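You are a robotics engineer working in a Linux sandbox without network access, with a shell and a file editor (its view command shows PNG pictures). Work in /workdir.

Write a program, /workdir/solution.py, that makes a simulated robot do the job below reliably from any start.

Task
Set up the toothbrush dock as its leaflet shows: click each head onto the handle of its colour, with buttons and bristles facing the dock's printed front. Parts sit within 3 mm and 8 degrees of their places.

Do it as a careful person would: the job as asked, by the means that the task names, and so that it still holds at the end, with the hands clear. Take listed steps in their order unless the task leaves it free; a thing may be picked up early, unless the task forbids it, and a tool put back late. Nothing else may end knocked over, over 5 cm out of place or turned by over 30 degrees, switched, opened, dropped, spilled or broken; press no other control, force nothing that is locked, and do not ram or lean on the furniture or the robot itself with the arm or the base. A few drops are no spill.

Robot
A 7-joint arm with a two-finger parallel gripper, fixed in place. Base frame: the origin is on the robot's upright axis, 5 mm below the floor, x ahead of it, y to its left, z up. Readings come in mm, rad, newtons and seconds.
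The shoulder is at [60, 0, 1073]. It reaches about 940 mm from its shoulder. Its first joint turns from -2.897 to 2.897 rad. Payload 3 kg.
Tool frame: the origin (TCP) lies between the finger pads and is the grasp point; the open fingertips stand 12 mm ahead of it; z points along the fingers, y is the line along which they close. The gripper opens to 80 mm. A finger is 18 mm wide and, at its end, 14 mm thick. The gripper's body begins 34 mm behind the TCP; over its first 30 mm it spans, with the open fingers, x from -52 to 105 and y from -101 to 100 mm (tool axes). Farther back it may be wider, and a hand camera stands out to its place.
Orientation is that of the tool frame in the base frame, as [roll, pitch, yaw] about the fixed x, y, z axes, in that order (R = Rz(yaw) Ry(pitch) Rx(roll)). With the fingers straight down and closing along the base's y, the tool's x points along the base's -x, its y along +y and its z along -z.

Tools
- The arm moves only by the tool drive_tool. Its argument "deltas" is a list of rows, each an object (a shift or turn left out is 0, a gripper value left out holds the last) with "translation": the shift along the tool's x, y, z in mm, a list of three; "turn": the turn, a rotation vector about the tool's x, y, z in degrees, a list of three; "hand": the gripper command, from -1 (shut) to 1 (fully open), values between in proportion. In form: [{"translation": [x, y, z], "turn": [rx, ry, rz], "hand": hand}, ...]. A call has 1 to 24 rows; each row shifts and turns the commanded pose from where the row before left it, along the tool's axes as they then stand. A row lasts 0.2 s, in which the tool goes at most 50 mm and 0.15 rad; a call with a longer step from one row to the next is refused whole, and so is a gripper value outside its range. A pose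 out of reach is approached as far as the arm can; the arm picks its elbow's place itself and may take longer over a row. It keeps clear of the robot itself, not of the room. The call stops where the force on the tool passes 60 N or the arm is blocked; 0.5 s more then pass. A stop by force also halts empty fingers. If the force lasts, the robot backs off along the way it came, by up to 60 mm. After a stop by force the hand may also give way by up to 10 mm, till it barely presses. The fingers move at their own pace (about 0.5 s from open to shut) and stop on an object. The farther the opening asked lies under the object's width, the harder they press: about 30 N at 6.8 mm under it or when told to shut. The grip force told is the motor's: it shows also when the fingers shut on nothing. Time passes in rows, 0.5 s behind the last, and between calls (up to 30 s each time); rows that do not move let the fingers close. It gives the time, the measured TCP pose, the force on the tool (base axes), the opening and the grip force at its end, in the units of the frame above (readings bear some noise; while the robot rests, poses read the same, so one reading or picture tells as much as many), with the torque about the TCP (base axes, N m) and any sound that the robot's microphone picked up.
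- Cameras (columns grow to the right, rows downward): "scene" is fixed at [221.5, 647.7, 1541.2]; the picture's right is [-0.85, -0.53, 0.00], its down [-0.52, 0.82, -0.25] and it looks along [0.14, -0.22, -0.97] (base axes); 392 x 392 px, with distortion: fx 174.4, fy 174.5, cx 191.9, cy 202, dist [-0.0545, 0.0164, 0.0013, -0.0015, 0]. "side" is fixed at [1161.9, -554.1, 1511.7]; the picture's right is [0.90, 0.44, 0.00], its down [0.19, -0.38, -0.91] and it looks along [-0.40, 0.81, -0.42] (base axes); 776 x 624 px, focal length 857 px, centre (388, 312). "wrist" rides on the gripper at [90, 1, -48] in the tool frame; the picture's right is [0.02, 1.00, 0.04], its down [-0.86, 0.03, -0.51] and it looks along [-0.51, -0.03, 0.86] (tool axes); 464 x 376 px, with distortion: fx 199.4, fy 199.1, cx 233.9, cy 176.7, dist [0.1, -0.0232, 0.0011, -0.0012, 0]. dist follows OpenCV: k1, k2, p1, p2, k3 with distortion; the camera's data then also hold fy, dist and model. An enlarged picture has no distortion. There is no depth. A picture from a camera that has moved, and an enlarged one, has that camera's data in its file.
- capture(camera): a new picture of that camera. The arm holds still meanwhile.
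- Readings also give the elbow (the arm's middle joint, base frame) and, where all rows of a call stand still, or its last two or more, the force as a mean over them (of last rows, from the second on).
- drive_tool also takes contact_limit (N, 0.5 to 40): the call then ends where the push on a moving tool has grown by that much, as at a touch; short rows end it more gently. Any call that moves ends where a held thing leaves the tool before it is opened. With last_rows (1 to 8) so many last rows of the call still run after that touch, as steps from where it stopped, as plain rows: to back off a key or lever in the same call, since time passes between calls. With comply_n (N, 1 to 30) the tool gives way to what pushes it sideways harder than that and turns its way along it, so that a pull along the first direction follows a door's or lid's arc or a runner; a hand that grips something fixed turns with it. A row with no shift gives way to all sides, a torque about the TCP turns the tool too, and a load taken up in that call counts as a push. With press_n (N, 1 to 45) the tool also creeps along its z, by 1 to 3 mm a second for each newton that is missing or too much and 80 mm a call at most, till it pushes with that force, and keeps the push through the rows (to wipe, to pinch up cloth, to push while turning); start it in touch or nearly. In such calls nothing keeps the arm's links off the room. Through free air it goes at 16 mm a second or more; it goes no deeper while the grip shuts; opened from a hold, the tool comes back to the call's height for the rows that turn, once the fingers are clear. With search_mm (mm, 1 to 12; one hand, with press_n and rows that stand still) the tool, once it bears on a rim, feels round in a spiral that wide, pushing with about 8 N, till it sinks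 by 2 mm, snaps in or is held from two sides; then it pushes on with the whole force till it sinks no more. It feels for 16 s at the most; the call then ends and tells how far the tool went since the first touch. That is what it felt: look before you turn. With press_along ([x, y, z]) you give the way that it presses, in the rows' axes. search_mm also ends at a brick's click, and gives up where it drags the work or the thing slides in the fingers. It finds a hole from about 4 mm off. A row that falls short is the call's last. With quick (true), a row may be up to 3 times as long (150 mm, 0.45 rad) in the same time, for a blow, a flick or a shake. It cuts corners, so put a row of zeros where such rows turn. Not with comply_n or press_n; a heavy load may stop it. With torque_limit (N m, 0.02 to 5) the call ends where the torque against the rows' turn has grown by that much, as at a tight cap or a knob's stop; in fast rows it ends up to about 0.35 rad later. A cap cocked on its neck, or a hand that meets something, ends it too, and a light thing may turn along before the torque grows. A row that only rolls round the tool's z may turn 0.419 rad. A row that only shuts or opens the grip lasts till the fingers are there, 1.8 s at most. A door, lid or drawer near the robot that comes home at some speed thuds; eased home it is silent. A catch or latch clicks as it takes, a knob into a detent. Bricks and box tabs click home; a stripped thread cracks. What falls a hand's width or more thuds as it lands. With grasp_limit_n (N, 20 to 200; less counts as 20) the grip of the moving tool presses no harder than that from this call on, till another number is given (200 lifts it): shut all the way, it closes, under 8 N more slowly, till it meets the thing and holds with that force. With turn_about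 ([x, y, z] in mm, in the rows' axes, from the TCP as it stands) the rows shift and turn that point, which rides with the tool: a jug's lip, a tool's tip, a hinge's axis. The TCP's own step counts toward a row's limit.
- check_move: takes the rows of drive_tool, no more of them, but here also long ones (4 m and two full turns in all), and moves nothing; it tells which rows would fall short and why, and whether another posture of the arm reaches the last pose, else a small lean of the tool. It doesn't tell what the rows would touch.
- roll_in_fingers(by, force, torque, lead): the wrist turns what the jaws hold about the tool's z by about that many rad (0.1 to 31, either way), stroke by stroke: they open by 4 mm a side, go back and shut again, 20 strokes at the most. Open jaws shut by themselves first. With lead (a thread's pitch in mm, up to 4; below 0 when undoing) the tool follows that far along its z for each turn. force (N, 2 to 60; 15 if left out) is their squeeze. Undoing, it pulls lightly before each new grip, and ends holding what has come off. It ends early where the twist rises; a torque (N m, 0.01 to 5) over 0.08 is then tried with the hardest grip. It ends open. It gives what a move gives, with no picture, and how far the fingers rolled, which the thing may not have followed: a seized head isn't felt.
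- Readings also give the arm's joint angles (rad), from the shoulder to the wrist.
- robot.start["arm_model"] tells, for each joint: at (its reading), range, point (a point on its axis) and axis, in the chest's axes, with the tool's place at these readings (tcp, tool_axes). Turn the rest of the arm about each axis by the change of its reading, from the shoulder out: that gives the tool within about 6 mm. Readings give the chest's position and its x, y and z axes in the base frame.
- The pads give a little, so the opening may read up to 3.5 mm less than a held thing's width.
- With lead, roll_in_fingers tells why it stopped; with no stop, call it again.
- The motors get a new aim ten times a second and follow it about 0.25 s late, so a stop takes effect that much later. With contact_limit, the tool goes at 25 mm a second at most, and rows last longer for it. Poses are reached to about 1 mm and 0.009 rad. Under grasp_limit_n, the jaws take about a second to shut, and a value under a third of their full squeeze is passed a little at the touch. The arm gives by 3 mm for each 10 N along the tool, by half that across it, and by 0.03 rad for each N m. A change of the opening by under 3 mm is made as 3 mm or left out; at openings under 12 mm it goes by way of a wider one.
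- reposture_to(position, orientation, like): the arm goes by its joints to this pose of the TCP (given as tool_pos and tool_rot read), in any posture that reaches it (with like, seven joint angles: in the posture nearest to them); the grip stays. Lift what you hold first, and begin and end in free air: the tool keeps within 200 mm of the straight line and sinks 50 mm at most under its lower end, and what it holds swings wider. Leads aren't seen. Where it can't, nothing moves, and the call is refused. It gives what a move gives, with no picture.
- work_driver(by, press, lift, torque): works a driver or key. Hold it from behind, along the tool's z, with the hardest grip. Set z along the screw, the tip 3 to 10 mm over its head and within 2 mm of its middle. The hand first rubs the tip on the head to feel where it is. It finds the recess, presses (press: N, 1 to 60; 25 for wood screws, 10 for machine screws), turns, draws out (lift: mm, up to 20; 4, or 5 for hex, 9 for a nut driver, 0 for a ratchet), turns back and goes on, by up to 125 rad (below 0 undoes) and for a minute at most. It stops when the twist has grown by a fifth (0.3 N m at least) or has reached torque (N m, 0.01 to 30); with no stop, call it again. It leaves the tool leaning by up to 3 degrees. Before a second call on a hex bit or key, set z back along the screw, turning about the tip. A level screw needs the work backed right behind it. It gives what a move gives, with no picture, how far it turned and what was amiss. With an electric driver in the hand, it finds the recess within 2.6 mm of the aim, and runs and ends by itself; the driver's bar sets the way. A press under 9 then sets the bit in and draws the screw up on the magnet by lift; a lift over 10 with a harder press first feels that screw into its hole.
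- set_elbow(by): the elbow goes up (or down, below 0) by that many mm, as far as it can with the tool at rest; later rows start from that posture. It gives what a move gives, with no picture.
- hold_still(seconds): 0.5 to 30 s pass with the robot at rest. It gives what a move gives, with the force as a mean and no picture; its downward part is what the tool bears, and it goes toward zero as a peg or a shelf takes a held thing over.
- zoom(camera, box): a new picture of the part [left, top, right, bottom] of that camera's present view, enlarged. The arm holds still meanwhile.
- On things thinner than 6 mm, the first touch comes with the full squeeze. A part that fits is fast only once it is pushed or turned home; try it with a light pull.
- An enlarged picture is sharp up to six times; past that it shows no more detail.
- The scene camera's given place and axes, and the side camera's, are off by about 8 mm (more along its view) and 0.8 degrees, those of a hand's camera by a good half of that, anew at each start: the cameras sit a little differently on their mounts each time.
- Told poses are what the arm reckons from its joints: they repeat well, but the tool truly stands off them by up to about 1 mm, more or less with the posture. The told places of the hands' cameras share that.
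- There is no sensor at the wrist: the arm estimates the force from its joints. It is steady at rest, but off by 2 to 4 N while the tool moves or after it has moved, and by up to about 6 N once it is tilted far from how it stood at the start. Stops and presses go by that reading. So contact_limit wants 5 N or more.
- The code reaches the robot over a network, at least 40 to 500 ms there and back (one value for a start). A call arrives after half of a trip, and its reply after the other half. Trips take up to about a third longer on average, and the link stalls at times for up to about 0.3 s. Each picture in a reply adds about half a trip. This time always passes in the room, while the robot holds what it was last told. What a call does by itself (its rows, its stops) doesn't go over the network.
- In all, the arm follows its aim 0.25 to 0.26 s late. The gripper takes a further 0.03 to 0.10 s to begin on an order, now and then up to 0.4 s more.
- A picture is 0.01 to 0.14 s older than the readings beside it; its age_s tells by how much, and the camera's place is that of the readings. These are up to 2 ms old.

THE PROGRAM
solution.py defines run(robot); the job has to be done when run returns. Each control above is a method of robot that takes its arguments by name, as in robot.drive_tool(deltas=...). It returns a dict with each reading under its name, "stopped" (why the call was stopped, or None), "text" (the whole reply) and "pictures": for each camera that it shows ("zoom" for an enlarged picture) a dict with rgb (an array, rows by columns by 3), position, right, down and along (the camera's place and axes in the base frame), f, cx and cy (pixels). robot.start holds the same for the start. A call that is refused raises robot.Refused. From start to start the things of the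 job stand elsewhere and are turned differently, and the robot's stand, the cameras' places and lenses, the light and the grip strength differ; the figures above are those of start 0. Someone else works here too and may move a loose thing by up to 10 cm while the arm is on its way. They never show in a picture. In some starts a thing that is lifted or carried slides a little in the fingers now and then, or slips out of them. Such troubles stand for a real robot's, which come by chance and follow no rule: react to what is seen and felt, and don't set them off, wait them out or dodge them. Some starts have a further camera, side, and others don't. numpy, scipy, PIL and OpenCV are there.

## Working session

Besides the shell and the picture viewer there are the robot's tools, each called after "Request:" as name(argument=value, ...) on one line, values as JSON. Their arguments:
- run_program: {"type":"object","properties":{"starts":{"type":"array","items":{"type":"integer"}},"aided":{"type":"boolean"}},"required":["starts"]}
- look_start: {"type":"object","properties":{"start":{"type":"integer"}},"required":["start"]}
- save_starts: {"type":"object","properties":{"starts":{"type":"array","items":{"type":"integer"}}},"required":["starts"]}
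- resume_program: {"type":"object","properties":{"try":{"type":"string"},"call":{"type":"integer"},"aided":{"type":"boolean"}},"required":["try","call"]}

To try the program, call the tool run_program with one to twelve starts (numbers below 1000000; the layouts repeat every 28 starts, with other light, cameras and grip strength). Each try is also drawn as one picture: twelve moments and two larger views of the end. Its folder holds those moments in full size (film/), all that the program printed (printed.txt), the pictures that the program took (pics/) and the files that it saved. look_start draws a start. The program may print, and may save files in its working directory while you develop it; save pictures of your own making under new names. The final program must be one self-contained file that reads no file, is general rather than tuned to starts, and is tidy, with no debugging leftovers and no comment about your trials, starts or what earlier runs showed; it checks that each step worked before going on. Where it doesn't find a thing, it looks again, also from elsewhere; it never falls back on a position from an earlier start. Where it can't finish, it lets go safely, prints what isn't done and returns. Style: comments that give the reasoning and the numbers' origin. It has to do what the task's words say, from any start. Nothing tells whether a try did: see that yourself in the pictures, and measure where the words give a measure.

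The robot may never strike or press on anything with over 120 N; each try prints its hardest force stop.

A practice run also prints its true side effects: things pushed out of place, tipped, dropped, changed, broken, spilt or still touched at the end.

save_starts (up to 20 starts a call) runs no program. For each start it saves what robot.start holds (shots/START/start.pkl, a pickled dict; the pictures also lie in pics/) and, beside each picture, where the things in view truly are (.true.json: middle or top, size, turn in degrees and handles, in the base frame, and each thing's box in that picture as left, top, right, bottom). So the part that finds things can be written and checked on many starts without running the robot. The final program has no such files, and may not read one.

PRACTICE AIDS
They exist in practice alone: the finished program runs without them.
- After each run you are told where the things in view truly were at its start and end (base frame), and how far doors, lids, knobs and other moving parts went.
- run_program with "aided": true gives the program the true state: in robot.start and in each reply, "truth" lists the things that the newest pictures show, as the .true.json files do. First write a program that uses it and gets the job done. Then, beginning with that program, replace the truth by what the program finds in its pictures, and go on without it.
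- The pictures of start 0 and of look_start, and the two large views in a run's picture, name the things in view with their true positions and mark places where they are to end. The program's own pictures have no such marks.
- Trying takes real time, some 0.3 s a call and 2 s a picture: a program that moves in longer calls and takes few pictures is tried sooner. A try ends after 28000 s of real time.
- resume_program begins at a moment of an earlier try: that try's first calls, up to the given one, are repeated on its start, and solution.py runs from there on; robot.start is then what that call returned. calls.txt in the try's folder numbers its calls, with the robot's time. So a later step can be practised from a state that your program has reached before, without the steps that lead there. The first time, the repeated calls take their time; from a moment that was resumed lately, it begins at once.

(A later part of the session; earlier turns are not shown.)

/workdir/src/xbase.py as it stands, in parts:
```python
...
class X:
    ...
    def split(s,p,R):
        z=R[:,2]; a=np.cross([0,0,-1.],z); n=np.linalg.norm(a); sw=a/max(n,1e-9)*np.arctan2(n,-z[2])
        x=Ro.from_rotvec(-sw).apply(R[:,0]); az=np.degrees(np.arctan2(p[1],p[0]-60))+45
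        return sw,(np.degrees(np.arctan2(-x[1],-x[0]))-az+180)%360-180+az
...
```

```bash
cd /workdir && cat src/s30_view.py src/s35_find.py src/s37_depth.py
```

```text
# ----------------------------------------------------------------------------
# Pictures, and fitting shapes to their edges
# ----------------------------------------------------------------------------

# Hue, hue tolerance (degrees) and least saturation of each plastic. The tolerances
# leave room for a colour cast yet keep neighbouring hues and pale stone apart.
HUES = {'yellow': (47, 14, 0.55), 'orange': (24, 14, 0.58), 'pink': (346, 23, 0.27),
        'teal': (178, 25, 0.38), 'blue': (218, 16, 0.38), 'green': (115, 28, 0.28)}


def tint(rgb, paint):
    """How deeply each pixel (values 0 to 255) has this plastic's hue; 1 at its least saturation."""
    hsv = cv2.cvtColor(np.float32(rgb), cv2.COLOR_RGB2HSV)
    hue, tolerance, saturation = HUES[paint]
    return (np.clip((tolerance - abs(wrap(hsv[..., 0] - hue))) / 6 + 0.5, 0, 1)
            * np.clip((hsv[..., 2] - 22) / 16, 0, 1) * hsv[..., 1] / saturation)


def sample(image, uv):
    """Pixel values at an array (rows, columns, 2) of places."""
    uv = np.float32(uv)
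    return np.concatenate([cv2.remap(image, uv[k:k + 30000], None, cv2.INTER_LINEAR,
                                     borderMode=cv2.BORDER_REPLICATE)
                           for k in range(0, len(uv), 30000)])  # remap's limit on rows


class View:
    """An enlarged (hence undistorted) picture with its camera."""

    def __init__(self, picture, mount=np.eye(4), fingers=()):
        self.rgb = cv2.GaussianBlur(np.float32(picture['rgb']), (0, 0), 0.8)
        self.size = np.array(self.rgb.shape[1::-1])
        self.white = np.percentile(self.rgb.max(2), 97)
        self.f = picture['f']
        self.centre = np.array([picture['cx'], picture['cy']]) - 0.5  # told from the pixels' corner
        self.matrix = np.array([[self.f, 0, self.centre[0]], [0, self.f, self.centre[1]], [0, 0, 1]])
        self.told = pose(picture['position'],
                         np.c_[picture['right'], picture['down'], picture['along']])
        self.T = self.told @ mount
        self.fingers = list(fingers)
        self.masks = {}
        self.benefit = 0.0    # the worth of an edge that lacks the colour it should have

    @property
    def eye(self):
        return self.T[:3, 3]

    def project(self, points, T=None):
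        local = carry(inverse(self.T if T is None else T), points)
        depth = np.maximum(local[..., 2], 1.0)
        return local[..., :2] / depth[..., None] * self.f + self.centre, depth

    def ray(self, uv):
        flat = (np.asarray(uv, float) - self.centre) / self.f
        return unit(np.concatenate([flat, np.ones_like(flat[..., :1])], -1) @ self.T[:3, :3].T)

    def on_level(self, uv, z):
        ray = self.ray(uv)
        return self.eye + ray * ((z - self.eye[2]) / ray[..., 2:])

    def inside(self, uv, border=2):
        return np.all((uv >= border) & (uv <= self.size - 1 - border), -1)

    def mask(self, paint):
        if paint not in self.masks:
            self.masks[paint] = np.clip(4 * tint(self.rgb, paint) - 3.5, 0, 1)
        return self.masks[paint]

    def shows(self, points, bodies, slack=1.0):
        """Which points are in the picture and not over `slack` mm behind a body or finger."""
        uv, depth = self.project(points)
        seen = self.inside(uv) & (depth > 1)
        for body in [*bodies, *self.fingers]:
            box = self.project(body.corners())[0]
            near = np.flatnonzero(seen & np.all((uv >= box.min(0) - 1) & (uv <= box.max(0) + 1), 1))
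            if not len(near):
                continue
            quad, far = self.project(body.at(body.shape.quads))
            one, other = quad[:, 2] - quad[:, 0], quad[:, 3] - quad[:, 1]
            facing = (one[:, 0] * other[:, 1] < one[:, 1] * other[:, 0]) & (far.min(1) > 1)
            quad, far = quad[facing], far[facing]
            low, high, (u, v) = quad.min(1), quad.max(1), uv[near].T[..., None]
            i, j = np.nonzero((u >= low[:, 0]) & (u <= high[:, 0]) & (v >= low[:, 1]) & (v <= high[:, 1]))
            for triangle in ([0, 1, 2], [0, 2, 3]):
                spokes = quad[j][:, triangle] - uv[near[i], None]
                a, b = np.roll(spokes, -1, 1), np.roll(spokes, -2, 1)
                share = a[..., 1] * b[..., 0] - a[..., 0] * b[..., 1]
                hit = share.sum(1) / np.maximum((share / far[j][:, triangle]).sum(1), 1e-12)
                covers = np.all(share >= 0, 1) & (share.sum(1) > 1e-6) & (hit < depth[near[i]] - slack)
                seen[near[i[covers]]] = False
        return seen


class Edges:
    """A body's contour points in a view, each with the picture's edge found across it."""

    def __init__(self, view, body, others, reach):
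        shape = body.shape
        k = shape.outline(body.own(view.eye))
        k = k[shape.paint[k] != 'unused']
        k = k[view.shows(body.at(shape.points[k]), [body, *others])]
        uv, depth = view.project(body.at(shape.points[k]))
        along = view.project(body.at(shape.points[k] + 0.1 * shape.along[k]))[0] - uv
        out = view.project(body.at(shape.points[k] + 0.1 * shape.outward[k]))[0] - uv
        # An edge that points at the camera crowds its points: weigh them by the length shown.
        shown = np.minimum(norm(along) * depth / view.f / 0.1, 1)
        along = unit(along)
        across = along[:, ::-1] * [1, -1]
        across *= np.where(np.sum(across * out, 1) < 0, -1, 1)[:, None]
        offset, trust = np.zeros((2, len(k)))
        if len(k):
            half = int(np.clip(reach * view.f / np.median(depth), 2, 70))
            offset, trust = self.search(view, uv, along, across, half, shape.paint[k])
        self.view, self.index, self.across, self.shown = view, k, across, shown
        self.found = uv + offset[:, None] * across
        self.weight = trust * shown * view.inside(self.found)
        self.mm = depth / view.f

    @staticmethod
    def search(view, uv, along, across, half, paints):
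        """The sub-pixel offset of the best edge on each line, and how far to trust it."""
        steps = np.arange(-half - 4, half + 5)
        line = uv[:, None] + steps[None, :, None] * across[:, None]
        rgb = np.mean([sample(view.rgb, line + side * along[:, None]) for side in (-1.5, 0, 1.5)], 0)
        change = np.gradient(rgb, axis=1)
        slope = norm(change)
        gate = np.ones_like(slope)
        for paint in set(paints):
            rows = paints == paint
            if paint in HUES:    # the colour has to end there, though glancing light pales it first
                share = tint(rgb[rows], paint)
                inner = np.maximum(np.roll(share, 2, 1), np.roll(share, 4, 1))
                outer = np.minimum(np.roll(share, -2, 1), np.roll(share, -4, 1))
                gate[rows] = np.clip(2.5 * (1 - outer / (inner + 1e-6)), 0, 1) * np.clip(4 * inner - 2, 0, 1)
            elif paint == 'light':    # white on the dark plate
                gate[rows] = change[rows].sum(2) < 0
        peak = (slope >= np.roll(slope, 1, 1)) & (slope > np.roll(slope, -1, 1)) & (abs(steps) <= half)
        strength = np.maximum(gate, view.benefit) * peak * slope / (slope + 6)    # grain makes slopes of 1 to 2
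        best = np.argmax(strength * (1 - 0.4 * (steps / half) ** 2), 1).clip(1, len(steps) - 2)
        rows = np.arange(len(uv))
        a, b, c = (slope[rows, best + d] for d in (-1, 0, 1))
        fine = np.clip(0.5 * (c - a) / np.maximum(2 * b - a - c, 1e-6), -0.5, 0.5)
        return steps[best] + fine, np.clip(2 * strength[rows, best] - 0.3, 0, 1)

    def misses(self, body, camera=None):
        """By how many mm each contour point misses its edge."""
        uv = self.view.project(body.at(body.shape.points[self.index]), camera)[0]
        return np.sum((uv - self.found) * self.across, 1) * self.mm


def solve(misses, weight, x, spread, tolerance, rounds=4):
    """Robust least squares; each x is expected to lie within its spread of zero."""
    for _ in range(rounds):
        miss = misses(x)
        slope = np.array([(misses(x + step) - miss) / 1e-3 for step in np.diag(spread) * 1e-3]).T
        # Neighbouring points share their errors, so about ten of them count as one.
        w = weight / (1 + (miss / tolerance) ** 2) ** 2 / tolerance ** 2 / 10
        normal = slope.T @ (w[:, None] * slope) + np.eye(len(x))
        x = x - spread * np.linalg.solve(normal, slope.T @ (w * miss) + x / spread)
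    return x


def fit(body, views, others, spread, reaches=(4, 2, 1, 0.7), frame=None):
    """The body moved onto the edges of the views.

    spread: how far it may be off in shift (3, mm), turn (3, rad) and relative scale,
    along the axes of `frame` (by default level axes through its foot)."""
    frame = pose(body.T[:3, 3]) if frame is None else frame
    spread = np.array(spread, float)
    free = np.flatnonzero(spread)

    def trial(x):
        full = np.zeros(7)
        full[free] = x
        return body.moved(frame @ twist(full) @ inverse(frame) @ body.T, full[6])

    def misses(x):
        moved = trial(x)
        return np.concatenate([e.misses(moved) for e in edges])

    x = np.zeros(len(free))
    for reach in reaches if views else ():
        edges = [Edges(view, trial(x), others, reach) for view in views]
        x = solve(misses, np.concatenate([e.weight for e in edges]), x, spread[free], 0.7 * reach)
    return trial(x)


def tally(body, views, others, within, counted=None):
    """How many of a body's contour points have an edge of the right kind close by, and how many show."""
    met = total = 0.0
    for view in views:
        edges = Edges(view, body, others, 1.5 * within)
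        shown = edges.shown if counted is None else edges.shown * counted[edges.index]
        close = abs(edges.misses(body)) < np.maximum(within, 1.2 * edges.mm)
        met += np.sum(np.minimum(2 * edges.weight, shown) * close)
        total += np.sum(shown)
    return met, total


def agreement(body, views, others, within=0.8):
    met, total = tally(body, views, others, within)
    return met / (total + 8)    # a handful of points proves nothing


# ----------------------------------------------------------------------------
# Finding things in pictures
# ----------------------------------------------------------------------------

SEEN = 0.55    # least agreement of a thing that is there; chance edges give up to about 0.5
SURE = 0.75    # with this much, there is no need to look for a better match


def blobs(view, paint, least=12):
    """Middles and areas of the patches of one colour, largest first."""
    _, _, stats, middles = cv2.connectedComponentsWithStats(np.uint8(view.mask(paint) > 0.5))
    areas = stats[:, cv2.CC_STAT_AREA]
    return [(middles[k], areas[k]) for k in 1 + np.argsort(-areas[1:])[:12] if areas[k] >= least]


def find_dock(view, scale=1.0):
    """(agreement, dock) from one view, by the pair of coloured sockets.

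    One view cannot tell size from distance, so the dock's scale has to be given."""
    best = (0.0, None)
    for (pink, a), (teal, b) in itertools.product(blobs(view, 'pink'), blobs(view, 'teal')):
        rays = view.ray([pink, teal])
        gap = norm(pink - teal) / np.sqrt(max(a, b))    # 55 mm apart, about 35 mm across
        if not (0.3 < a / b < 3.3 and 0.6 < gap < 3 and rays[:, 2].max() < -0.1):
            continue
        rays /= -rays[:, 2:]
        pink_at, teal_at = view.eye + rays * 55 * scale / norm(rays[0] - rays[1])
        dock = Body(DOCK, standing(pink_at, heading(pink_at - teal_at)) @ pose(np.multiply((-10, -10, -34), scale)), scale)
        dock = fit(dock, [view], [], (20, 20, 30, 0, 0, 0.1, 0), (8, 5, 3, 2))
        best = max(best, (agreement(dock, [view], []), dock), key=lambda found: found[0])
    return best


def calibrate(views, dock):
    """The hand camera's true seat, and the dock, such that all views agree on the dock.

    The told seat is some 5 mm and half a degree off, far more than the seats' play."""
    def trial(x):
        return twist(x[:6]), Body(DOCK, dock.T @ twist(x[6:12]), dock.scale * (1 + x[12]))

    def misses(x):
        mount, body = trial(x)
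        return np.concatenate([e.misses(body, e.view.told @ mount) for e in edges])

    edges = []
    for view in views:    # each view finds its edges by a fit of its own
        alone = fit(dock, [view], [], (10, 10, 10, 0.02, 0.02, 0.05, 0), (9, 7, 5, 3, 2, 1))
        if agreement(alone, [view], []) < 0.6:
            alone = fit(find_dock(view, dock.scale)[1] or alone, [view], [], (5, 5, 5, 0.02, 0.02, 0.02, 0))
        if agreement(alone, [view], []) > 0.6:
            edges.append(Edges(view, alone, [], 0.8))
    if len(edges) < 4:
        raise Trouble('the dock shows in too few views to calibrate the hand camera')
    x = np.zeros(13)
    spread = np.array([5, 5, 6, 0.01, 0.01, 0.01, 20, 20, 20, 0.001, 0.001, 0.1, 0.1])
    for tolerance in (10, 3, 1):
        x = solve(misses, np.concatenate([e.weight for e in edges]), x, spread, tolerance)
    return trial(x)


def relief(views, nearest=130, farthest=900):
    """Points in space for the edges and print of the first view, by matching the others to it.

    The views are sidesteps in several directions, so repeated print cannot match falsely
    in all of them. Plain surfaces give no points, but their borders do."""
    first, size = views[0], tuple(map(int, views[0].size))
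    details = [view.rgb - cv2.GaussianBlur(view.rgb, (0, 0), 3) for view in views]
    baseline = max(norm(view.eye - first.eye) for view in views)
    nearness = np.arange(1 / farthest, 1 / nearest, 1 / (first.f * baseline))    # a pixel a step
    cost = np.zeros((len(nearness), size[1], size[0]), np.float32)
    for view, detail in zip(views[1:], details[1:]):
        T = inverse(view.T) @ first.T
        for layer, near in zip(cost, nearness):
            H = view.matrix @ (T[:3, :3] + near * np.outer(T[:3, 3], UP)) @ np.linalg.inv(first.matrix)
            warped = cv2.warpPerspective(detail, H, size, flags=cv2.INTER_LINEAR | cv2.WARP_INVERSE_MAP)
            layer += cv2.blur(cv2.transform(cv2.absdiff(warped, details[0]), np.ones((1, 3))), (5, 5))
    best, least = cost.argmin(0), cost.min(0)
    cost[abs(np.arange(len(cost), dtype=np.int16)[:, None, None] - np.int16(best)) <= 4] = np.inf
    sure = (least < 0.7 * cost.min(0)) & (best > 0) & (best < len(cost) - 1)
    steps = cv2.filterSpeckles(np.int16(np.where(sure, best, -9)), -9, 40, 1)[0]
    v, u = np.nonzero(steps > 0)
    points = carry(first.T, np.c_[(np.c_[u, v] - first.centre) / first.f, np.ones(len(u))]
                   / nearness[steps[v, u], None])
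    shared = sum(view.shows(points, []).astype(int) for view in views[1:]) >= len(views) - 2
    return points[shared], first.rgb[v[shared], u[shared]]


def apart(points, bodies, distance):
    """Which points lie at least this far from all the bodies."""
    cloud = np.concatenate([np.zeros((0, 3)), *(body.cloud() for body in bodies)])
    return cKDTree(cloud).query(points, distance_upper_bound=distance)[0] > distance


def crowds(points, radius, count):
    """The places, seen from above, where most points lie within about this radius."""
    points, places = thinned(points, 3), []
    while len(points) > 8 and len(places) < count:
        tree = cKDTree(points[:, :2])
        place = points[np.argmax(tree.query_ball_point(points[:, :2], radius, return_length=True)), :2]
        for _ in range(3):
            near = norm(points[:, :2] - place) <= 1.3 * radius
            place = points[near, :2].mean(0)
        places.append(place)
        points = points[~near]
    return places


def whiteness(part, views, others):
    """From 0 to 1: how white the views are where the part's front would show its white mark."""
    marks = part.at(part.shape.front)
    values = [0.1] * max(len(marks), 1)    # a hidden front is likelier than one of plain plastic
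    for view in views:
        uv = view.project(marks[view.shows(marks, [part, *others], 2)])[0]
        if len(uv):
            rgb = sample(view.rgb, uv[None])
            values.extend((np.minimum(rgb.min(2) / view.white, 1) * np.maximum(1 - tint(rgb, part.paint), 0))[0])
    return np.mean(values)


def likeness(part, views, others, within=0.8):
    return agreement(part, views, others, within) * (0.9 + whiteness(part, views, others))


def best_fit(trials, views, others, spread, reach, frame=None, score=likeness, count=4):
    """(score, body) of the best fit that begins at one of the likeliest trials."""
    trials = sorted(trials, key=lambda trial: -score(trial, views, others, reach / 2))
    reaches = np.geomspace(reach, 0.7, 3 + int(reach / 3))
    fits = [fit(trial, views, others, spread, reaches, frame) for trial in trials[:count]]
    return max(((score(trial, views, others), trial) for trial in fits), key=lambda found: found[0])


def spun(part):
    """The part in all its turns about its own axis."""
    return [part.moved(part.T @ turn('z', yaw)) for yaw in range(0, part.period, 15)]


def find_near(part, views, others):
    """(likeness, part) for an upright part that stands within about 15 mm, turned any way."""
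    if part.period != 180:    # a round thing can be centred before its turn is known
        trials = spun(fit(part, views, others, (8, 8, 2, 0, 0, 0, 0), (12, 8, 5)))
    else:
        shifts = itertools.product(range(-12, 13, 6), repeat=2)
        trials = [trial for shift in shifts for trial in spun(part.moved(shifted(part.T, (*shift, 0))))]
        trials = sorted(trials, key=lambda trial: -agreement(trial, views[:1], others, 3))[:40]
    return best_fit(trials, views, others, (5, 5, 2, 0, 0, 0.2, 0), 5)


def find_standing(part, cloud, views, others, dock):
    """(likeness, part) for the upright place that suits the part best."""
    points, colours = cloud
    radius, _, height = part.shape.high * part.scale
    rise = (points[:, 2] - dock.T[2, 3]) / height
    if part.paint:
        points = points[(tint(colours[None], part.paint)[0] > 1) & (rise > 0.25) & (rise < 1.5)]
    else:    # the clear cover has no colour, but the edges of its top show
        points = points[(rise > 0.85) & (rise < 1.4)]
    best = (0.0, None)
    for place in crowds(points[apart(points, others, 8)], radius, 3 if part.paint else 6):
        x, y, _ = dock.own((*place, 0))
        foot = dock.at((x, y, PLATE if np.all(np.abs((x, y)) < DOCK.high[:2]) else TRAY_FLOOR))
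        best = max(best, find_near(part.moved(pose(foot)), views, others), key=lambda found: found[0])
        if best[0] > SURE:
            break
    return best


def find_fallen(part, cloud, views, others, dock):
    """(likeness, part) for the pose, lying or leaning, that suits the part best."""
    points, colours = cloud
    rise = points[:, 2] - dock.T[2, 3]
    if part.paint:
        points = points[(tint(colours[None], part.paint)[0] > 1) & (rise > -8) & (rise < 130)]
    else:
        points = points[(rise > 24) & (rise < 100)]
    heights = part.shape.points[part.shape.paint == (part.paint or 'any'), 2] * part.scale
    centre = pose(UP * (heights.min() + heights.max()) / 2)
    points, loose = points[apart(points, others, 4)], (6, 6, 6, 0.2, 0.2, 0.2, 0)
    best = (0.0, None)
    for place in crowds(points, np.ptp(heights) / 2, 3 if part.paint else 6):
        crowd = points[norm(points[:, :2] - place) < 0.65 * np.ptp(heights)]
        middle = np.percentile(crowd, (5, 95), axis=0).mean(0)
        trials = [part.moved(pose(middle) @ turn('zyz', angles) @ inverse(centre)) for angles in
                  itertools.product((0, 90) if part.period == 180 else [0], (0, 25, 50, 70, 90, 110), range(0, 360, 15))]
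        found = best_fit(trials, views, others, loose, 10, pose(middle), agreement, 8)[1]
        # The outline says little about its roll, and about which end of a box is the top.
        trials = [trial for flip in range(0, 360, 90) for trial in
                  spun(found.moved(found.T @ centre @ turn('y', flip) @ inverse(centre)))]
        best = max(best, best_fit(trials, views, others, loose, 5, pose(middle), count=6), key=lambda found: found[0])
        if best[0] > SURE + 0.1:
            break
    return best


def grip_score(part, views, others, within=0.8):
    """Agreement, with a say for the few edges across either end: only they tell slide and swing."""
    shape, score = part.shape, agreement(part, views, others, within)
    top = shape.points[:, 2] > 0.7 * shape.high[2]
    for end in (top, ~top):
        met, total = tally(part, views, others, within, end & (abs(shape.along[:, 2]) < 0.7))
        score += 0.5 * (met - 0.6 * total) / (total + 8)    # an end that is hidden says nothing
    return score


def find_held(part, view, others, tool, slides, wobbly):
    """The part as it sits in the fingers, from where it is expected.

    One view hardly tells a slide from a swing round the pads. A part that hangs under them
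    has no cause to swing, so a swing has to fit the picture much better to be believed."""
    pads = standing(carry(tool, PADS), heading(tool[:3, 1]) - 90)
    view = copy.copy(view)
    view.benefit = 0 if wobbly else 0.45    # broad sides, seen at a glancing angle, mirror what is behind
    best = (-1.0, part)
    for swings, drops, reach, gain, enough in (([0], [0], 1, 0, 1.25), ([0], [0], 3, 0, 1.1), ([0], slides, 3, 0.12, 0.7),
                                               (range(-24, 25, 4), slides, 3, 0.35, 0)):
        free = wobbly or len(swings) > 1
        spread = (0.7, 0.7, 1.2 if len(slides) > 1 else 0.4, 0.05 * free, 0.06 * free, 0.02, 0)
        trials = [part.moved(pads @ turn('xy', angles) @ pose(-drop * UP) @ inverse(pads) @ part.T)
                  for *angles, drop in itertools.product((-2.5, 0, 2.5) if free else [0], swings, drops)]
        score, found = best_fit(trials, [view], others, spread, reach, pads, grip_score)
        best = max(best, (score - gain, found), key=lambda found: found[0])
        if best[0] > enough:
            break
    return best[1]
```

```bash
cd /workdir && cat src/xdebug.py dev.py jd.py lg.py ed.py; ls runs
```

```text
# ---- dev only
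import pickle,time,traceback
np.set_printoptions(precision=2,suppress=True,linewidth=200)
DEBUG={'truth':[],'t':0,'n':0,'pics':[],'q':[]}
def note(*a):
    f=lambda x: f'{x:.2f}' if isinstance(x,(float,np.floating)) else '['+' '.join(f'{y:.1f}' for y in x)+']' if isinstance(x,np.ndarray) and x.ndim==1 else str(x)
    with open('log.txt','a') as o: print(DEBUG['n'],*map(f,a),file=o)
def deg(T): return untwist(T)*[1,1,1,57.3,57.3,57.3]
NAMES={'cover':'clear brush cover','floss box':'floss box','toothpaste tube':'toothpaste tube','cup':'rinse cup','teal handle':'teal toothbrush handle','pink handle':'pink toothbrush handle','teal head':'teal brush head','pink head':'pink brush head'}
def err(p):
    c=[t for t in DEBUG['truth'] if t['name']==NAMES.get(p.name,'yellow brush head')]
    if not c: return p.T[:3,3]
    t=min(c,key=lambda t:norm(t['centre']-p.middle())); return 'err %.1f %.1f %.1f yaw %.0f tilt %.0f/%s'%(*(p.middle()-t['centre']),wrap(heading(p.T[:3,0])-t.get('yaw',0),p.period),lean(p.T),t.get('tilt'))
def gripinfo(g): return np.r_[wrap(heading(g.T[:3,1])-90),np.degrees(np.arctan2(-g.T[2,0],-g.T[2,2])),carry(g.T,[0,0,3])]
def heard(arm): return ''
LAST={}
class Spy:
    def __init__(s,r): s.r=r; s.start=r.start; s.Refused=r.Refused
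    def __getattr__(s,k):
        def f(**a):
            r=getattr(s.r,k)(**a); DEBUG['n']+=1
            if r.get('pictures') and 'truth' in r:
                DEBUG['truth']=r['truth']; h=DEBUG['job'].held
                for t in r['truth']:
                    if 'centre' not in t: continue
                    L=LAST.setdefault(t['name'],[]); c=np.array(t['centre'],float); d=min([norm(c-x) for x in L],default=0)
                    mine=h and NAMES.get(h.name,'yellow brush head')==t['name'] or any(p.T is not None and NAMES.get(p.name,'yellow brush head')==t['name'] and norm(p.middle()-c)<4 for p in DEBUG['job'].parts)
                    if d>1.5 and not mine and not('yellow' in t['name'] and len(L)<2): note('MOVED',t['name'],d,L[-1],c,t.get('yaw'),t.get('tilt'),'tcp',DEBUG['job'].arm.T[:3,3])
                    if d>1.5 or not L: L.append(c)
            if 'joint angles' in r: DEBUG['q'].append((DEBUG['n'],r['joint angles'],r['tool_pos'],r['tool_rot'],r['elbow'],r['width']))
            if k=='zoom': DEBUG['pics'].append((DEBUG['n'],DEBUG['job'].arm.T,DEBUG['job'].arm.width,[p.T for p in DEBUG['job'].parts],r.get('truth')))
            odd=[l for l in r['text'].split('\n') if k=='drive_tool' and l.split(':')[0] not in('t','tool_pos','tool_rot','force','moment','width','finger_force','joint angles','elbow','chest position','chest axes','mean force','stops so far',"joints allow a turn about the tool's z of")]
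            if r['stopped'] or odd: note('!!',r['stopped'],odd)
            return r
        return f
_run=run
def run(robot):
    t0=time.time()
    try: _run(Spy(robot))
    except Exception: note(traceback.format_exc()); print('EXC',traceback.format_exc()[-300:])
    j=DEBUG['job']; note('end',time.time()-t0,time.process_time(),len(DEBUG['pics']))
    d=j.scene.dock
    pickle.dump(dict(q=DEBUG['q'],pics=DEBUG['pics'],mount=j.eye.mount,dock=d and (d.T,d.scale),clutter=j.scene.clutter,start=robot.start),open('data.pkl','wb'))
import glob,json,pickle,os,sys,time
from mont import mont
for _f in sorted(glob.glob('/workdir/src/s[0-9]*.py')): exec(compile(open(_f).read(),_f,'exec'))
np.set_printoptions(precision=2,suppress=True,linewidth=170)
def loadpic(f):
    d=json.load(open(f[:-4]+'.json')); d={k:(np.array(v) if isinstance(v,list) else v) for k,v in d.items()}
    d['rgb']=cv2.imread(f)[...,::-1].copy(); return d
def draw(view,bodies,others=(),z=1,reach=1.5,crop=False):
    im=cv2.resize(np.uint8(view.rgb[...,::-1].clip(0,255)),None,fx=z,fy=z,interpolation=cv2.INTER_CUBIC)
    for b in bodies:
        e=Edges(view,b,[o for o in [*others,*bodies] if o is not b],reach)
        uv=view.project(b.at(b.shape.points[e.index]))[0]; m=e.misses(b)
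        for p,w,mm in zip(uv,e.weight,m):
            cv2.circle(im,tuple(np.int32(((p+.5)*z-.5)*16)),10,(0,255,0) if w>.1 and abs(mm)<.5 else (0,0,255),-1,cv2.LINE_AA,4)
    return im
SS=[0,1,2,3,4,6,7,8,9,10,12,13]
def data(s): return pickle.load(open(f'/workdir/runs/005_start{s}/data.pkl','rb'))
def show(ims,cols,cell=None,name='a'): cv2.imwrite(f'/workdir/v/{name}.png',mont(ims,cols,cell))
def shape_of(name):
    w=name.split()
    if 'head' in w and 'brush' in w: return SH.setdefault(name,head_shape(w[0]))
    if 'handle' in w and 'toothbrush' in w: return SH.setdefault(name,handle_shape(w[0]))
    return {'clear brush cover':COVER,'floss box':FLOSS,'toothpaste tube':TUBE,'rinse cup':CUP}.get(name)
SH={}
def true_parts(truth,s):
    return [(t['name'],Body(shape_of(t['name']),standing([*t['centre'][:2],t['foot_top_z'][0]],t['yaw']),s)) for t in truth if shape_of(t['name'])]
S7=[28,29,31,39,41]
def data7(s): return pickle.load(open(f'/workdir/runs/007_start{s}/data.pkl','rb'))
def true_dock(truth):
    dk=[t for t in truth if t['name']=='toothbrush dock'][0]
    return Body(DOCK,standing([*dk['centre'][:2],dk['foot_top_z'][0]],dk['yaw']),dk['size'][0]/310)
def views_of(d,tags,m=np.eye(4)):
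    return [View(v['pic'],m,[Body(FINGER, v['T'] @ turn('z', side) @ pose((0, v['width'] / 2, 0))) for side in (0, 180)]) for v in d['views'] if v['tag'] in tags]
def topmap(P,dock):
    q=carry(inverse(dock.T),P); q=q[np.argsort(q[:,2])]; im=np.full((330,760,3),255,np.uint8)
    uv=np.int32(q[:,:2]*[.65,-.65]+[480,230]); ok=(uv>=0).all(1)&(uv<[760,330]).all(1)&(q[:,2]>-10)
    col=cv2.applyColorMap(np.uint8(q[:,2].clip(0,300)/300*255)[:,None],cv2.COLORMAP_TURBO)[:,0]; col[q[:,2]<30]=215
    im[uv[ok,1],uv[ok,0]]=col[ok]; return im
NAMES={'cover':'clear brush cover','floss box':'floss box','tube':'toothpaste tube','cup':'rinse cup','teal handle':'teal toothbrush handle','pink handle':'pink toothbrush handle','teal head':'teal brush head','pink head':'pink brush head'}
def miss_of(p,T,truth):
    c=[standing([*t['centre'][:2],t['foot_top_z'][0]],t['yaw'])@pose((0,1.2*('head' in p.name),0)) for t in truth if t['name']==NAMES.get(p.name,'yellow brush head')]
    if not c: return None
    t=min(c,key=lambda t:norm(t[:3,3]-T[:3,3])); return np.r_[T[:3,3]-t[:3,3],wrap(heading(T[:3,0])-heading(t[:3,0]),p.period)]
def note(*a):
    f=lambda x: f'{x:.2f}' if isinstance(x,(float,np.floating)) else '['+' '.join(f'{y:.1f}' for y in x)+']' if isinstance(x,np.ndarray) and x.ndim==1 else str(x)
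    print(*map(f,a))
def deg(T): return untwist(T)*[1,1,1,57.3,57.3,57.3]
class Run:
    """offline replay of a dev run's pictures"""
    def __init__(s,name):
        s.dir=glob.glob(f'/workdir/runs/{name}')[0]; s.d=d=pickle.load(open(s.dir+'/data.pkl','rb'))
        s.files=sorted(glob.glob(s.dir+'/pics/*zoom*.png')); s.meta={p[0]:(f,*p[1:]) for f,p in zip(s.files,d['pics'])}
        s.dock=Body(DOCK,*d['dock']); s.ns=list(s.meta)
    def view(s,n):
        f,T,w,_,_=s.meta[n]
        return View(loadpic(f),s.d['mount'],[Body(FINGER, T @ turn('z', side) @ pose((0, w / 2, 0))) for side in (0, 180)])
    def views(s,a,b): return [s.view(n) for n in s.ns if a<=n<=b]
    def T(s,n): return s.meta[n][1]
    def truth(s,n): return s.meta[n][4]
    def parts(s,n):
        ps=sum(leaflet_steps(),[])
        for p,T in zip(ps,s.meta[n][3]): p.T=T; p.scale=s.dock.scale
        return {p.name:p for p in ps}
NAMES['toothpaste tube']='toothpaste tube'
def gripinfo(g): return np.r_[wrap(heading(g.T[:3,1])-90),np.degrees(np.arctan2(-g.T[2,0],-g.T[2,2])),carry(g.T,[0,0,3])]
def job_at(r,n):
    class R: start=r.d['start']
    j=Job(R); j.scene.dock=r.dock; j.scene.clutter=r.d['clutter']; j.eye.mount=r.d['mount']
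    for p,T in zip(j.parts,r.meta[n][3]): p.T=T; p.scale=r.dock.scale
    j.arm.aim=r.T(n); j.P={p.name:p for p in j.parts}; return j
TRUTH=[]
def err(p):
    c=[t for t in TRUTH if t['name']==NAMES.get(p.name,'yellow brush head')]
    if not c: return p.T[:3,3]
    t=min(c,key=lambda t:norm(t['centre']-p.middle())); return 'err %.1f %.1f %.1f yaw %.0f tilt %.0f/%s'%(*(p.middle()-t['centre']),wrap(heading(p.T[:3,0])-t.get('yaw',0),p.period),lean(p.T),t.get('tilt'))
# jd.py RUNGLOB : judge aided runs from the last truth of each thing, and list events
import sys,glob,pickle,re,numpy as np
S={'teal toothbrush handle':(-45,10,92,360),'pink toothbrush handle':(10,10,92,360),'clear brush cover':(76,24,61,180),'floss box':(62,-33,42,180),'toothpaste tube':(128,-22,76,180),'rinse cup':(-112,0,56,1),'teal brush head':(-45,8.8,175.3,360),'pink brush head':(10,8.8,175.3,360)}
for d in sorted(glob.glob(f'/workdir/runs/{sys.argv[1]}*'),key=lambda d:(d[:18],int(d.split('start')[1]))):
    try: D=pickle.load(open(d+'/data.pkl','rb'))
    except Exception as e: print(d,e); continue
    L={}
    for p in D['pics']:
        for t in p[4] or []:
            if 'centre' in t: L[t['name']]=t
    out=[]; w=[0,0]
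    if 'toothbrush dock' in L:
      k=L['toothbrush dock']; s=k['size'][0]/310; a=np.radians(k['yaw']); R=np.array([[np.cos(a),-np.sin(a),0],[np.sin(a),np.cos(a),0],[0,0,1]])
      for n,(x,y,z,per) in S.items():
        t=L[n]; e=np.linalg.norm(t['centre']-(R@np.array([x,y,z])*s+[*k['centre'][:2],k['foot_top_z'][0]])); y=max(abs((t['yaw']-k['yaw']+per/2)%per-per/2),t['tilt'])
        w=np.maximum(w,[e,y])
        if e>2.5 or y>5: out.append(f'{n} {e:.1f} {y:.0f}')
    log=open(d+'/log.txt').read().split('\n')
    print(d.split('/')[-1],'worst %.1f %.0f'%tuple(w),out[:3],'snaps',sum('snap' in l for l in log),log[-2].split()[0],open(d+'/printed.txt').read()[:70].replace('\n','|'))
    ev=[l for l in log if re.search('TROUBLE|MOVED|fallen!|!!|Error',l) and 'snap' not in l and 'so far' not in l[:28] and 'left the tool' not in l[:70]*('!!' in l)]
    for l in ev[:9]: print('    ',l[:int(sys.argv[2]) if len(sys.argv)>2 else 130])
import sys,glob,re
# lg.py RUN [from] [to] : compact log
f=glob.glob(f'/workdir/runs/{sys.argv[1]}')[0]; a=int(sys.argv[2]) if len(sys.argv)>2 else 0; b=int(sys.argv[3]) if len(sys.argv)>3 else 10**9
push=[]
for l in open(f+'/log.txt'):
    w=l.split()
    if "None ['stops so far" in l: continue
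    if not w or not w[0].isdigit() or not a<=int(w[0])<=b: continue
    if w[1]=='push': push.append((w[0],float(w[3]),float(w[4]),' '.join(w[5:]))); continue
    if push: print(push[0][0],'  push',' '.join(f'{p[1]:.1f}/{p[2]:.0f}' for p in push if p[2]>3 or p is push[-1]),push[-1][3]); push=[]
    print(l.rstrip()[:200].replace(' 0.0',' 0').replace('-0.0','0'))
def sub(f,*pairs):
    p='/workdir/src/'+f; s=open(p).read()
    for a,b in zip(pairs[::2],pairs[1::2]):
        if isinstance(a,tuple): a=s[s.index(a[0]):(s.index(a[1],s.index(a[0])) if a[1] else None)]
        assert s.count(a)==1,(f,a,s.count(a)); s=s.replace(a,b)
    open(p,'w').write(s)
002_start0
003_start5
004_start5
005_start0
005_start1
005_start10
005_start12
005_start13
005_start2
005_start3
005_start4
005_start6
005_start7
005_start8
005_start9
006_start5
007_start28
007_start29
007_start31
007_start35
007_start37
007_start38
007_start39
007_start41
008_start35
009_start0
009_start2
010_start0
010_start2
011_start0
011_start1
011_start2
011_start3
012_start0
012_start1
012_start2
012_start3
012_start4
012_start6
013_start2
013_start4
014_start10
014_start11
014_start12
014_start13
014_start3
014_start5
014_start7
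014_start8
014_start9
```

```bash
cd /workdir && cat > /tmp/w.py <<'E'
import glob,re
rows={}
for d in sorted(glob.glob('runs/01[234]_*')):
    cur=None
    try: L=open(d+'/log.txt').read().split('\n')
    except: continue
    for l in L:
        w=l.split()
        if len(w)>2 and w[1]=='plan':
            m=re.match(r'\d+ plan (.*?) \d+ \S+ \[(.*?)\]',l)
            if m: name=m.group(1); g=m.group(2)
        if len(w)>2 and w[1]=='shut':
            cur=[d[5:].replace('_start','/'),g,w[2],w[3],[]]; rows.setdefault(name.split()[-1],[]).append(cur)
        if len(w)>2 and w[1]=='held' and cur:
            cur[4].append('%.1f'%(float(cur[2])-float(w[-2])))
for k,v in rows.items():
    print(k, 'shut-nominal', ' '.join('%.1f'%(float(c[2])-float(c[3])) for c in v))
    for c in v:
        if k in('handle','tube') or any(abs(float(x))>.25 for x in c[4]): print('   ',c[0],'[%s]'%c[1],c[2],c[3],' '.join(c[4][:6]))
E
python3 /tmp/w.py
```

```text
head shut-nominal -0.7 -0.7 -0.7 -1.3 -0.8 -0.8 -0.8 -1.7 -1.1 -1.1 -1.3 -0.6 -0.6 -1.8 -1.0 -1.8 -1.8 -1.7 -1.1 -1.1 -1.1 -1.1 -1.1 -0.5 -1.1 -0.5 -0.5 -0.5 -0.7 -0.5 -1.5 -1.1 -1.1 -1.1 -1.0 -0.6 -1.0 -1.0 -1.0 -0.4 -0.4 -1.3 -0.6 -0.6 -1.0 -0.2 -0.7 -1.0 -0.9 -0.7 -0.5 -0.5 -0.5 -1.6 -1.2 -1.6 -0.9 -1.2 -1.2 -1.5 -1.0 -0.7
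    012/6 [-180.0 0.0 0.0 -2.8 56.5] 11.30 12.27 0.3 0.3 0.3
    014/5 [-180.0 0.0 0.0 -3.0 61.9] 12.70 13.44 0.0 0.3
    014/9 [-180.0 -10.0 0.0 -3.0 61.2] 12.60 13.27 0.3 0.3
cover shut-nominal 0.3 0.2 0.2 -0.0 -0.1 0.3 0.2 0.3 0.3 0.3 -0.0 0.0 0.5 -0.1 0.4
    014/5 [0.0 -30.0 15.7 0.0 77.7] 35.10 35.06 -0.3 -0.3
tube shut-nominal -2.3 -1.6 -2.0 -2.1 -2.3 -2.2 -1.7 -1.5 -1.1 -1.1 -1.8 -1.5 -1.2 -1.9 -1.5
    012/1 [-180.0 10.0 0.0 0.0 89.6] 10.10 12.45 0.5 0.5 0.5
    012/2 [0.0 20.0 0.0 0.0 87.7] 10.60 12.18 0.0 0.0 0.0
    012/3 [-180.0 20.0 0.0 0.0 89.8] 10.50 12.48 0.0 0.0 0.0
    012/6 [0.0 -10.0 0.0 0.0 86.3] 9.90 11.98 0.0 0.0 0.0
    013/2 [0.0 20.0 0.0 0.0 87.6] 9.90 12.17 0.0 0.0
    013/4 [-180.0 20.0 0.0 0.0 94.0] 10.90 13.06 0.0 0.0
    014/11 [-180.0 10.0 0.0 0.0 83.7] 9.90 11.63 0.2 0.2
    014/12 [-180.0 20.0 0.0 0.0 86.5] 10.50 12.02 0.0 0.0
    014/13 [0.0 30.0 0.0 0.0 95.9] 12.20 13.32 1.7 1.7 1.7 1.7 1.7 1.7
    014/13 [0.0 30.0 0.0 0.0 95.9] 12.20 13.32 0.0 0.0
    014/3 [-180.0 20.0 0.0 0.0 89.8] 10.70 12.47 0.0 0.0
    014/5 [-180.0 20.0 0.0 0.0 94.5] 11.60 13.12 0.0 0.0
    014/7 [0.0 20.0 0.0 0.0 83.4] 10.40 11.58 1.0 1.0 1.0 1.0
    014/8 [-180.0 0.0 0.0 0.0 84.9] 9.90 11.80 0.0 0.0
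    014/9 [0.0 20.0 0.0 0.0 93.3] 11.50 12.96 0.0 0.0
box shut-nominal -0.0 -0.1 -0.5 -0.0 -0.8 0.1 -0.1 -0.3 0.1 -0.1 -0.2 -0.2 0.0 0.0 -0.5 0.0 -0.1 -0.0 -0.0 0.0 0.0 -0.1
cup shut-nominal -1.9 -2.0 -2.3 -0.9 -1.9 -2.2 -0.8 -0.6 -0.6 -0.7 -0.7 -2.3 -1.9 -1.1 -1.2 -0.6
handle shut-nominal -2.4 -3.0 -4.0 -3.1 -2.9 -2.5 -3.0 -2.6 -1.8 -2.9 -2.7 -2.0 -3.2 -2.8 -2.3 -2.9 -2.9 -2.7 -2.2 -2.3 -2.3 -2.9 -2.7
    012/1 [60.0 0.0 0.0 0.0 111.6] 23.50 25.90 0.0 0.0 0.0
    012/1 [-150.0 10.0 0.0 0.0 111.6] 22.90 25.90 0.0 0.0 0.0
    012/6 [90.0 10.0 0.0 0.0 107.3] 20.90 24.92 0.0 0.0 0.0
    012/6 [135.0 10.0 0.0 0.0 107.3] 21.80 24.92 0.3 0.3 0.3
    013/2 [-180.0 0.0 0.0 0.0 109.0] 22.40 25.31 0.0 0.0
    013/2 [135.0 0.0 0.0 0.0 109.0] 22.80 25.31 0.0 0.0
    013/4 [150.0 0.0 0.0 0.0 117.0] 24.20 27.17 0.0 0.0
    013/4 [150.0 10.0 0.0 0.0 117.0] 24.60 27.17 0.0 0.0
    014/11 [-135.0 10.0 0.0 0.0 104.2] 22.40 24.19 0.0 0.0
    014/11 [-150.0 10.0 0.0 0.0 104.2] 21.30 24.19 0.6 0.8
    014/11 [0.0 -30.0 0.0 0.0 96.8] 23.40 26.05 0.2 0.2
    014/12 [-135.0 0.0 0.0 0.0 107.7] 23.00 25.00 0.0 0.0
    014/12 [150.0 10.0 0.0 0.0 107.7] 21.80 25.00 18.3 18.3 18.3 18.3 18.3
    014/12 [0.0 -10.0 0.0 0.0 107.7] 22.20 25.00 0.0 0.0
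    014/13 [0.0 10.0 0.0 0.0 119.3] 25.40 27.70 7.3 7.3
    014/13 [30.0 -10.0 0.0 0.0 119.3] 24.80 27.70 0.0 0.0
    014/13 [165.0 10.0 0.0 0.0 119.3] 24.80 27.70 0.8 0.8
    014/5 [90.0 -10.0 0.0 0.0 117.6] 24.60 27.30 0.0 0.0
    014/5 [-150.0 10.0 0.0 0.0 117.6] 25.10 27.30 0.0 0.0
    014/7 [150.0 0.0 0.0 0.0 103.7] 21.80 24.08 0.5 0.5
    014/7 [-150.0 10.0 0.0 0.0 103.7] 21.80 24.08 0.0 0.0
    014/8 [90.0 0.0 0.0 0.0 105.7] 21.60 24.54 0.0 0.0
    014/8 [150.0 10.0 0.0 0.0 105.7] 21.80 24.54 0.0 0.0
```

```bash
cd /workdir && head -c 600 runs/014_start13/calls.txt; ls runs/014_start13; grep -n '!!' runs/014_start13/log.txt | grep -v "so far'\]" | cut -c1-420 | grep -v "snap" | head -12; python3 - <<'E'
import pickle,numpy as np
np.set_printoptions(precision=2,suppress=True,linewidth=170)
for s in range(14):
    st=pickle.load(open(f'/workdir/shots/{s}/start.pkl','rb'))
    f=st['pictures']['scene']; p=np.add(f['position'],np.multiply(f['along'],700))
    print(s,np.array(st['tool_pos']),np.array(st['joint angles']),np.array(st['elbow']),'%.0f %.0f'%(np.degrees(np.arctan2(st['tool_pos'][1],st['tool_pos'][0]-60)),np.degrees(np.arctan2(p[1],p[0]-60))))
print(np.array(st['arm_model']['range']).T)
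E
```

```text
1 1.9 s drive_tool
2 7.4 s drive_tool
3 8.3 s drive_tool
4 8.5 s zoom
5 12.8 s drive_tool
6 13.7 s drive_tool
7 13.9 s zoom
8 15.3 s drive_tool
9 15.5 s zoom
10 17.1 s drive_tool
11 17.3 s zoom
12 18.9 s drive_tool
13 19.1 s zoom
14 20.8 s drive_tool
15 20.9 s zoom
16 24.8 s drive_tool
17 25.7 s drive_tool
18 25.9 s zoom
19 27.4 s drive_tool
20 27.6 s zoom
21 29.2 s drive_tool
22 29.4 s zoom
23 31.0 s drive_tool
24 31.2 s zoom
25 32.8 s drive_tool
26 33.0 s zoom
27 41.4 s drive_tool
28 42.5 s drive_tool
29 42.8 s zoom
30 48.4 s drive_tool
31 50.1 s drive_tool
32 50.3 s zoom
33 55.3 s drive_toocalls.txt
data.pkl
film
film.png
log.txt
pics
printed.txt
solution.py
271:606 !! None ['out of reach, approached as far as the arm can: row 8 (row 8: joint 1 at its end (1 is at the shoulder); short by 20.0 mm and 0.0 rad)']
275:615 !! None ['out of reach, approached as far as the arm can: row 8 (row 8: joint 1 at its end (1 is at the shoulder); short by 8.0 mm and 0.0 rad)']
279:624 !! None ['out of reach, approached as far as the arm can: row 8 (row 8: joint 1 at its end (1 is at the shoulder); short by 10.0 mm and 0.0 rad)']
283:633 !! None ['out of reach, approached as far as the arm can: row 8 (row 8: joint 1 at its end (1 is at the shoulder); short by 16.0 mm and 0.0 rad)']
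0 [ 380.6  351.9 1133.9] [ 0.8  -0.26  0.03  2.19  0.01  1.21  0.83] [  58.     1.1 1399.9] 48 63
1 [-119.3  470.4 1134.2] [ 1.34 -0.21  0.56  2.1   0.12  1.22  1.84] [  19.   14. 1397.] 111 24
2 [ 333.   347.2 1115. ] [ 0.88 -0.35  0.03  2.33  0.01  1.16  0.9 ] [  38.1  -22.9 1397.9] 52 26
3 [ 137.8  461.1 1088.6] [ 1.36 -0.25  0.04  2.3   0.01  1.09  1.4 ] [  57.     1.1 1400.1] 80 69
4 [ 175.1  472.2 1112.8] [ 1.3  -0.21  0.03  2.2   0.01  1.16  1.33] [  61.    12.9 1399.1] 76 54
5 [ 430.9  324.2 1109.6] [ 0.71 -0.19  0.01  2.19  0.    1.15  0.72] [  74.9   14.  1398.8] 41 16
6 [ 117.4  404.5 1130.7] [ 1.34 -0.47  0.08  2.39  0.04  1.22  1.4 ] [  38.2  -66.1 1392.1] 82 38
7 [ 348.6  152.1 1097.2] [ 0.45 -0.73  0.03  2.67  0.02  1.21  0.46] [ -76.1  -63.2 1363. ] 28 33
8 [ 181.   405.1 1071.7] [ 1.26 -0.38  0.02  2.46  0.01  1.05  1.27] [  45.9  -37.  1397. ] 73 69
9 [-105.4  452.5 1091.1] [ 1.25 -0.27  0.63  2.25  0.17  1.11  1.78] [   8.1   -2.  1395.2] 110 43
10 [ 305.4  381.7 1128.9] [ 0.99 -0.32  0.01  2.27  0.    1.2   1.  ] [  47.   -17.9 1399.1] 57 41
11 [  57.2  383.5 1085.1] [ 1.25 -0.55  0.3   2.55  0.17  1.12  1.43] [   5.9  -84.1 1384. ] 90 12
12 [ 400.2  274.1 1112.7] [ 0.64 -0.37  0.04  2.35  0.01  1.16  0.67] [  29.  -19. 1398.] 39 26
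13 [ 350.   436.9 1078.7] [ 0.98 -0.07  0.01  2.14  0.    1.08  0.98] [  92.    49.  1394.1] 56 -4
[[-2.86 -1.73 -2.86  0.1  -2.86 -0.58 -3.65]
 [ 2.86  1.73  2.86  3.04  2.86  3.12  2.08]]
```

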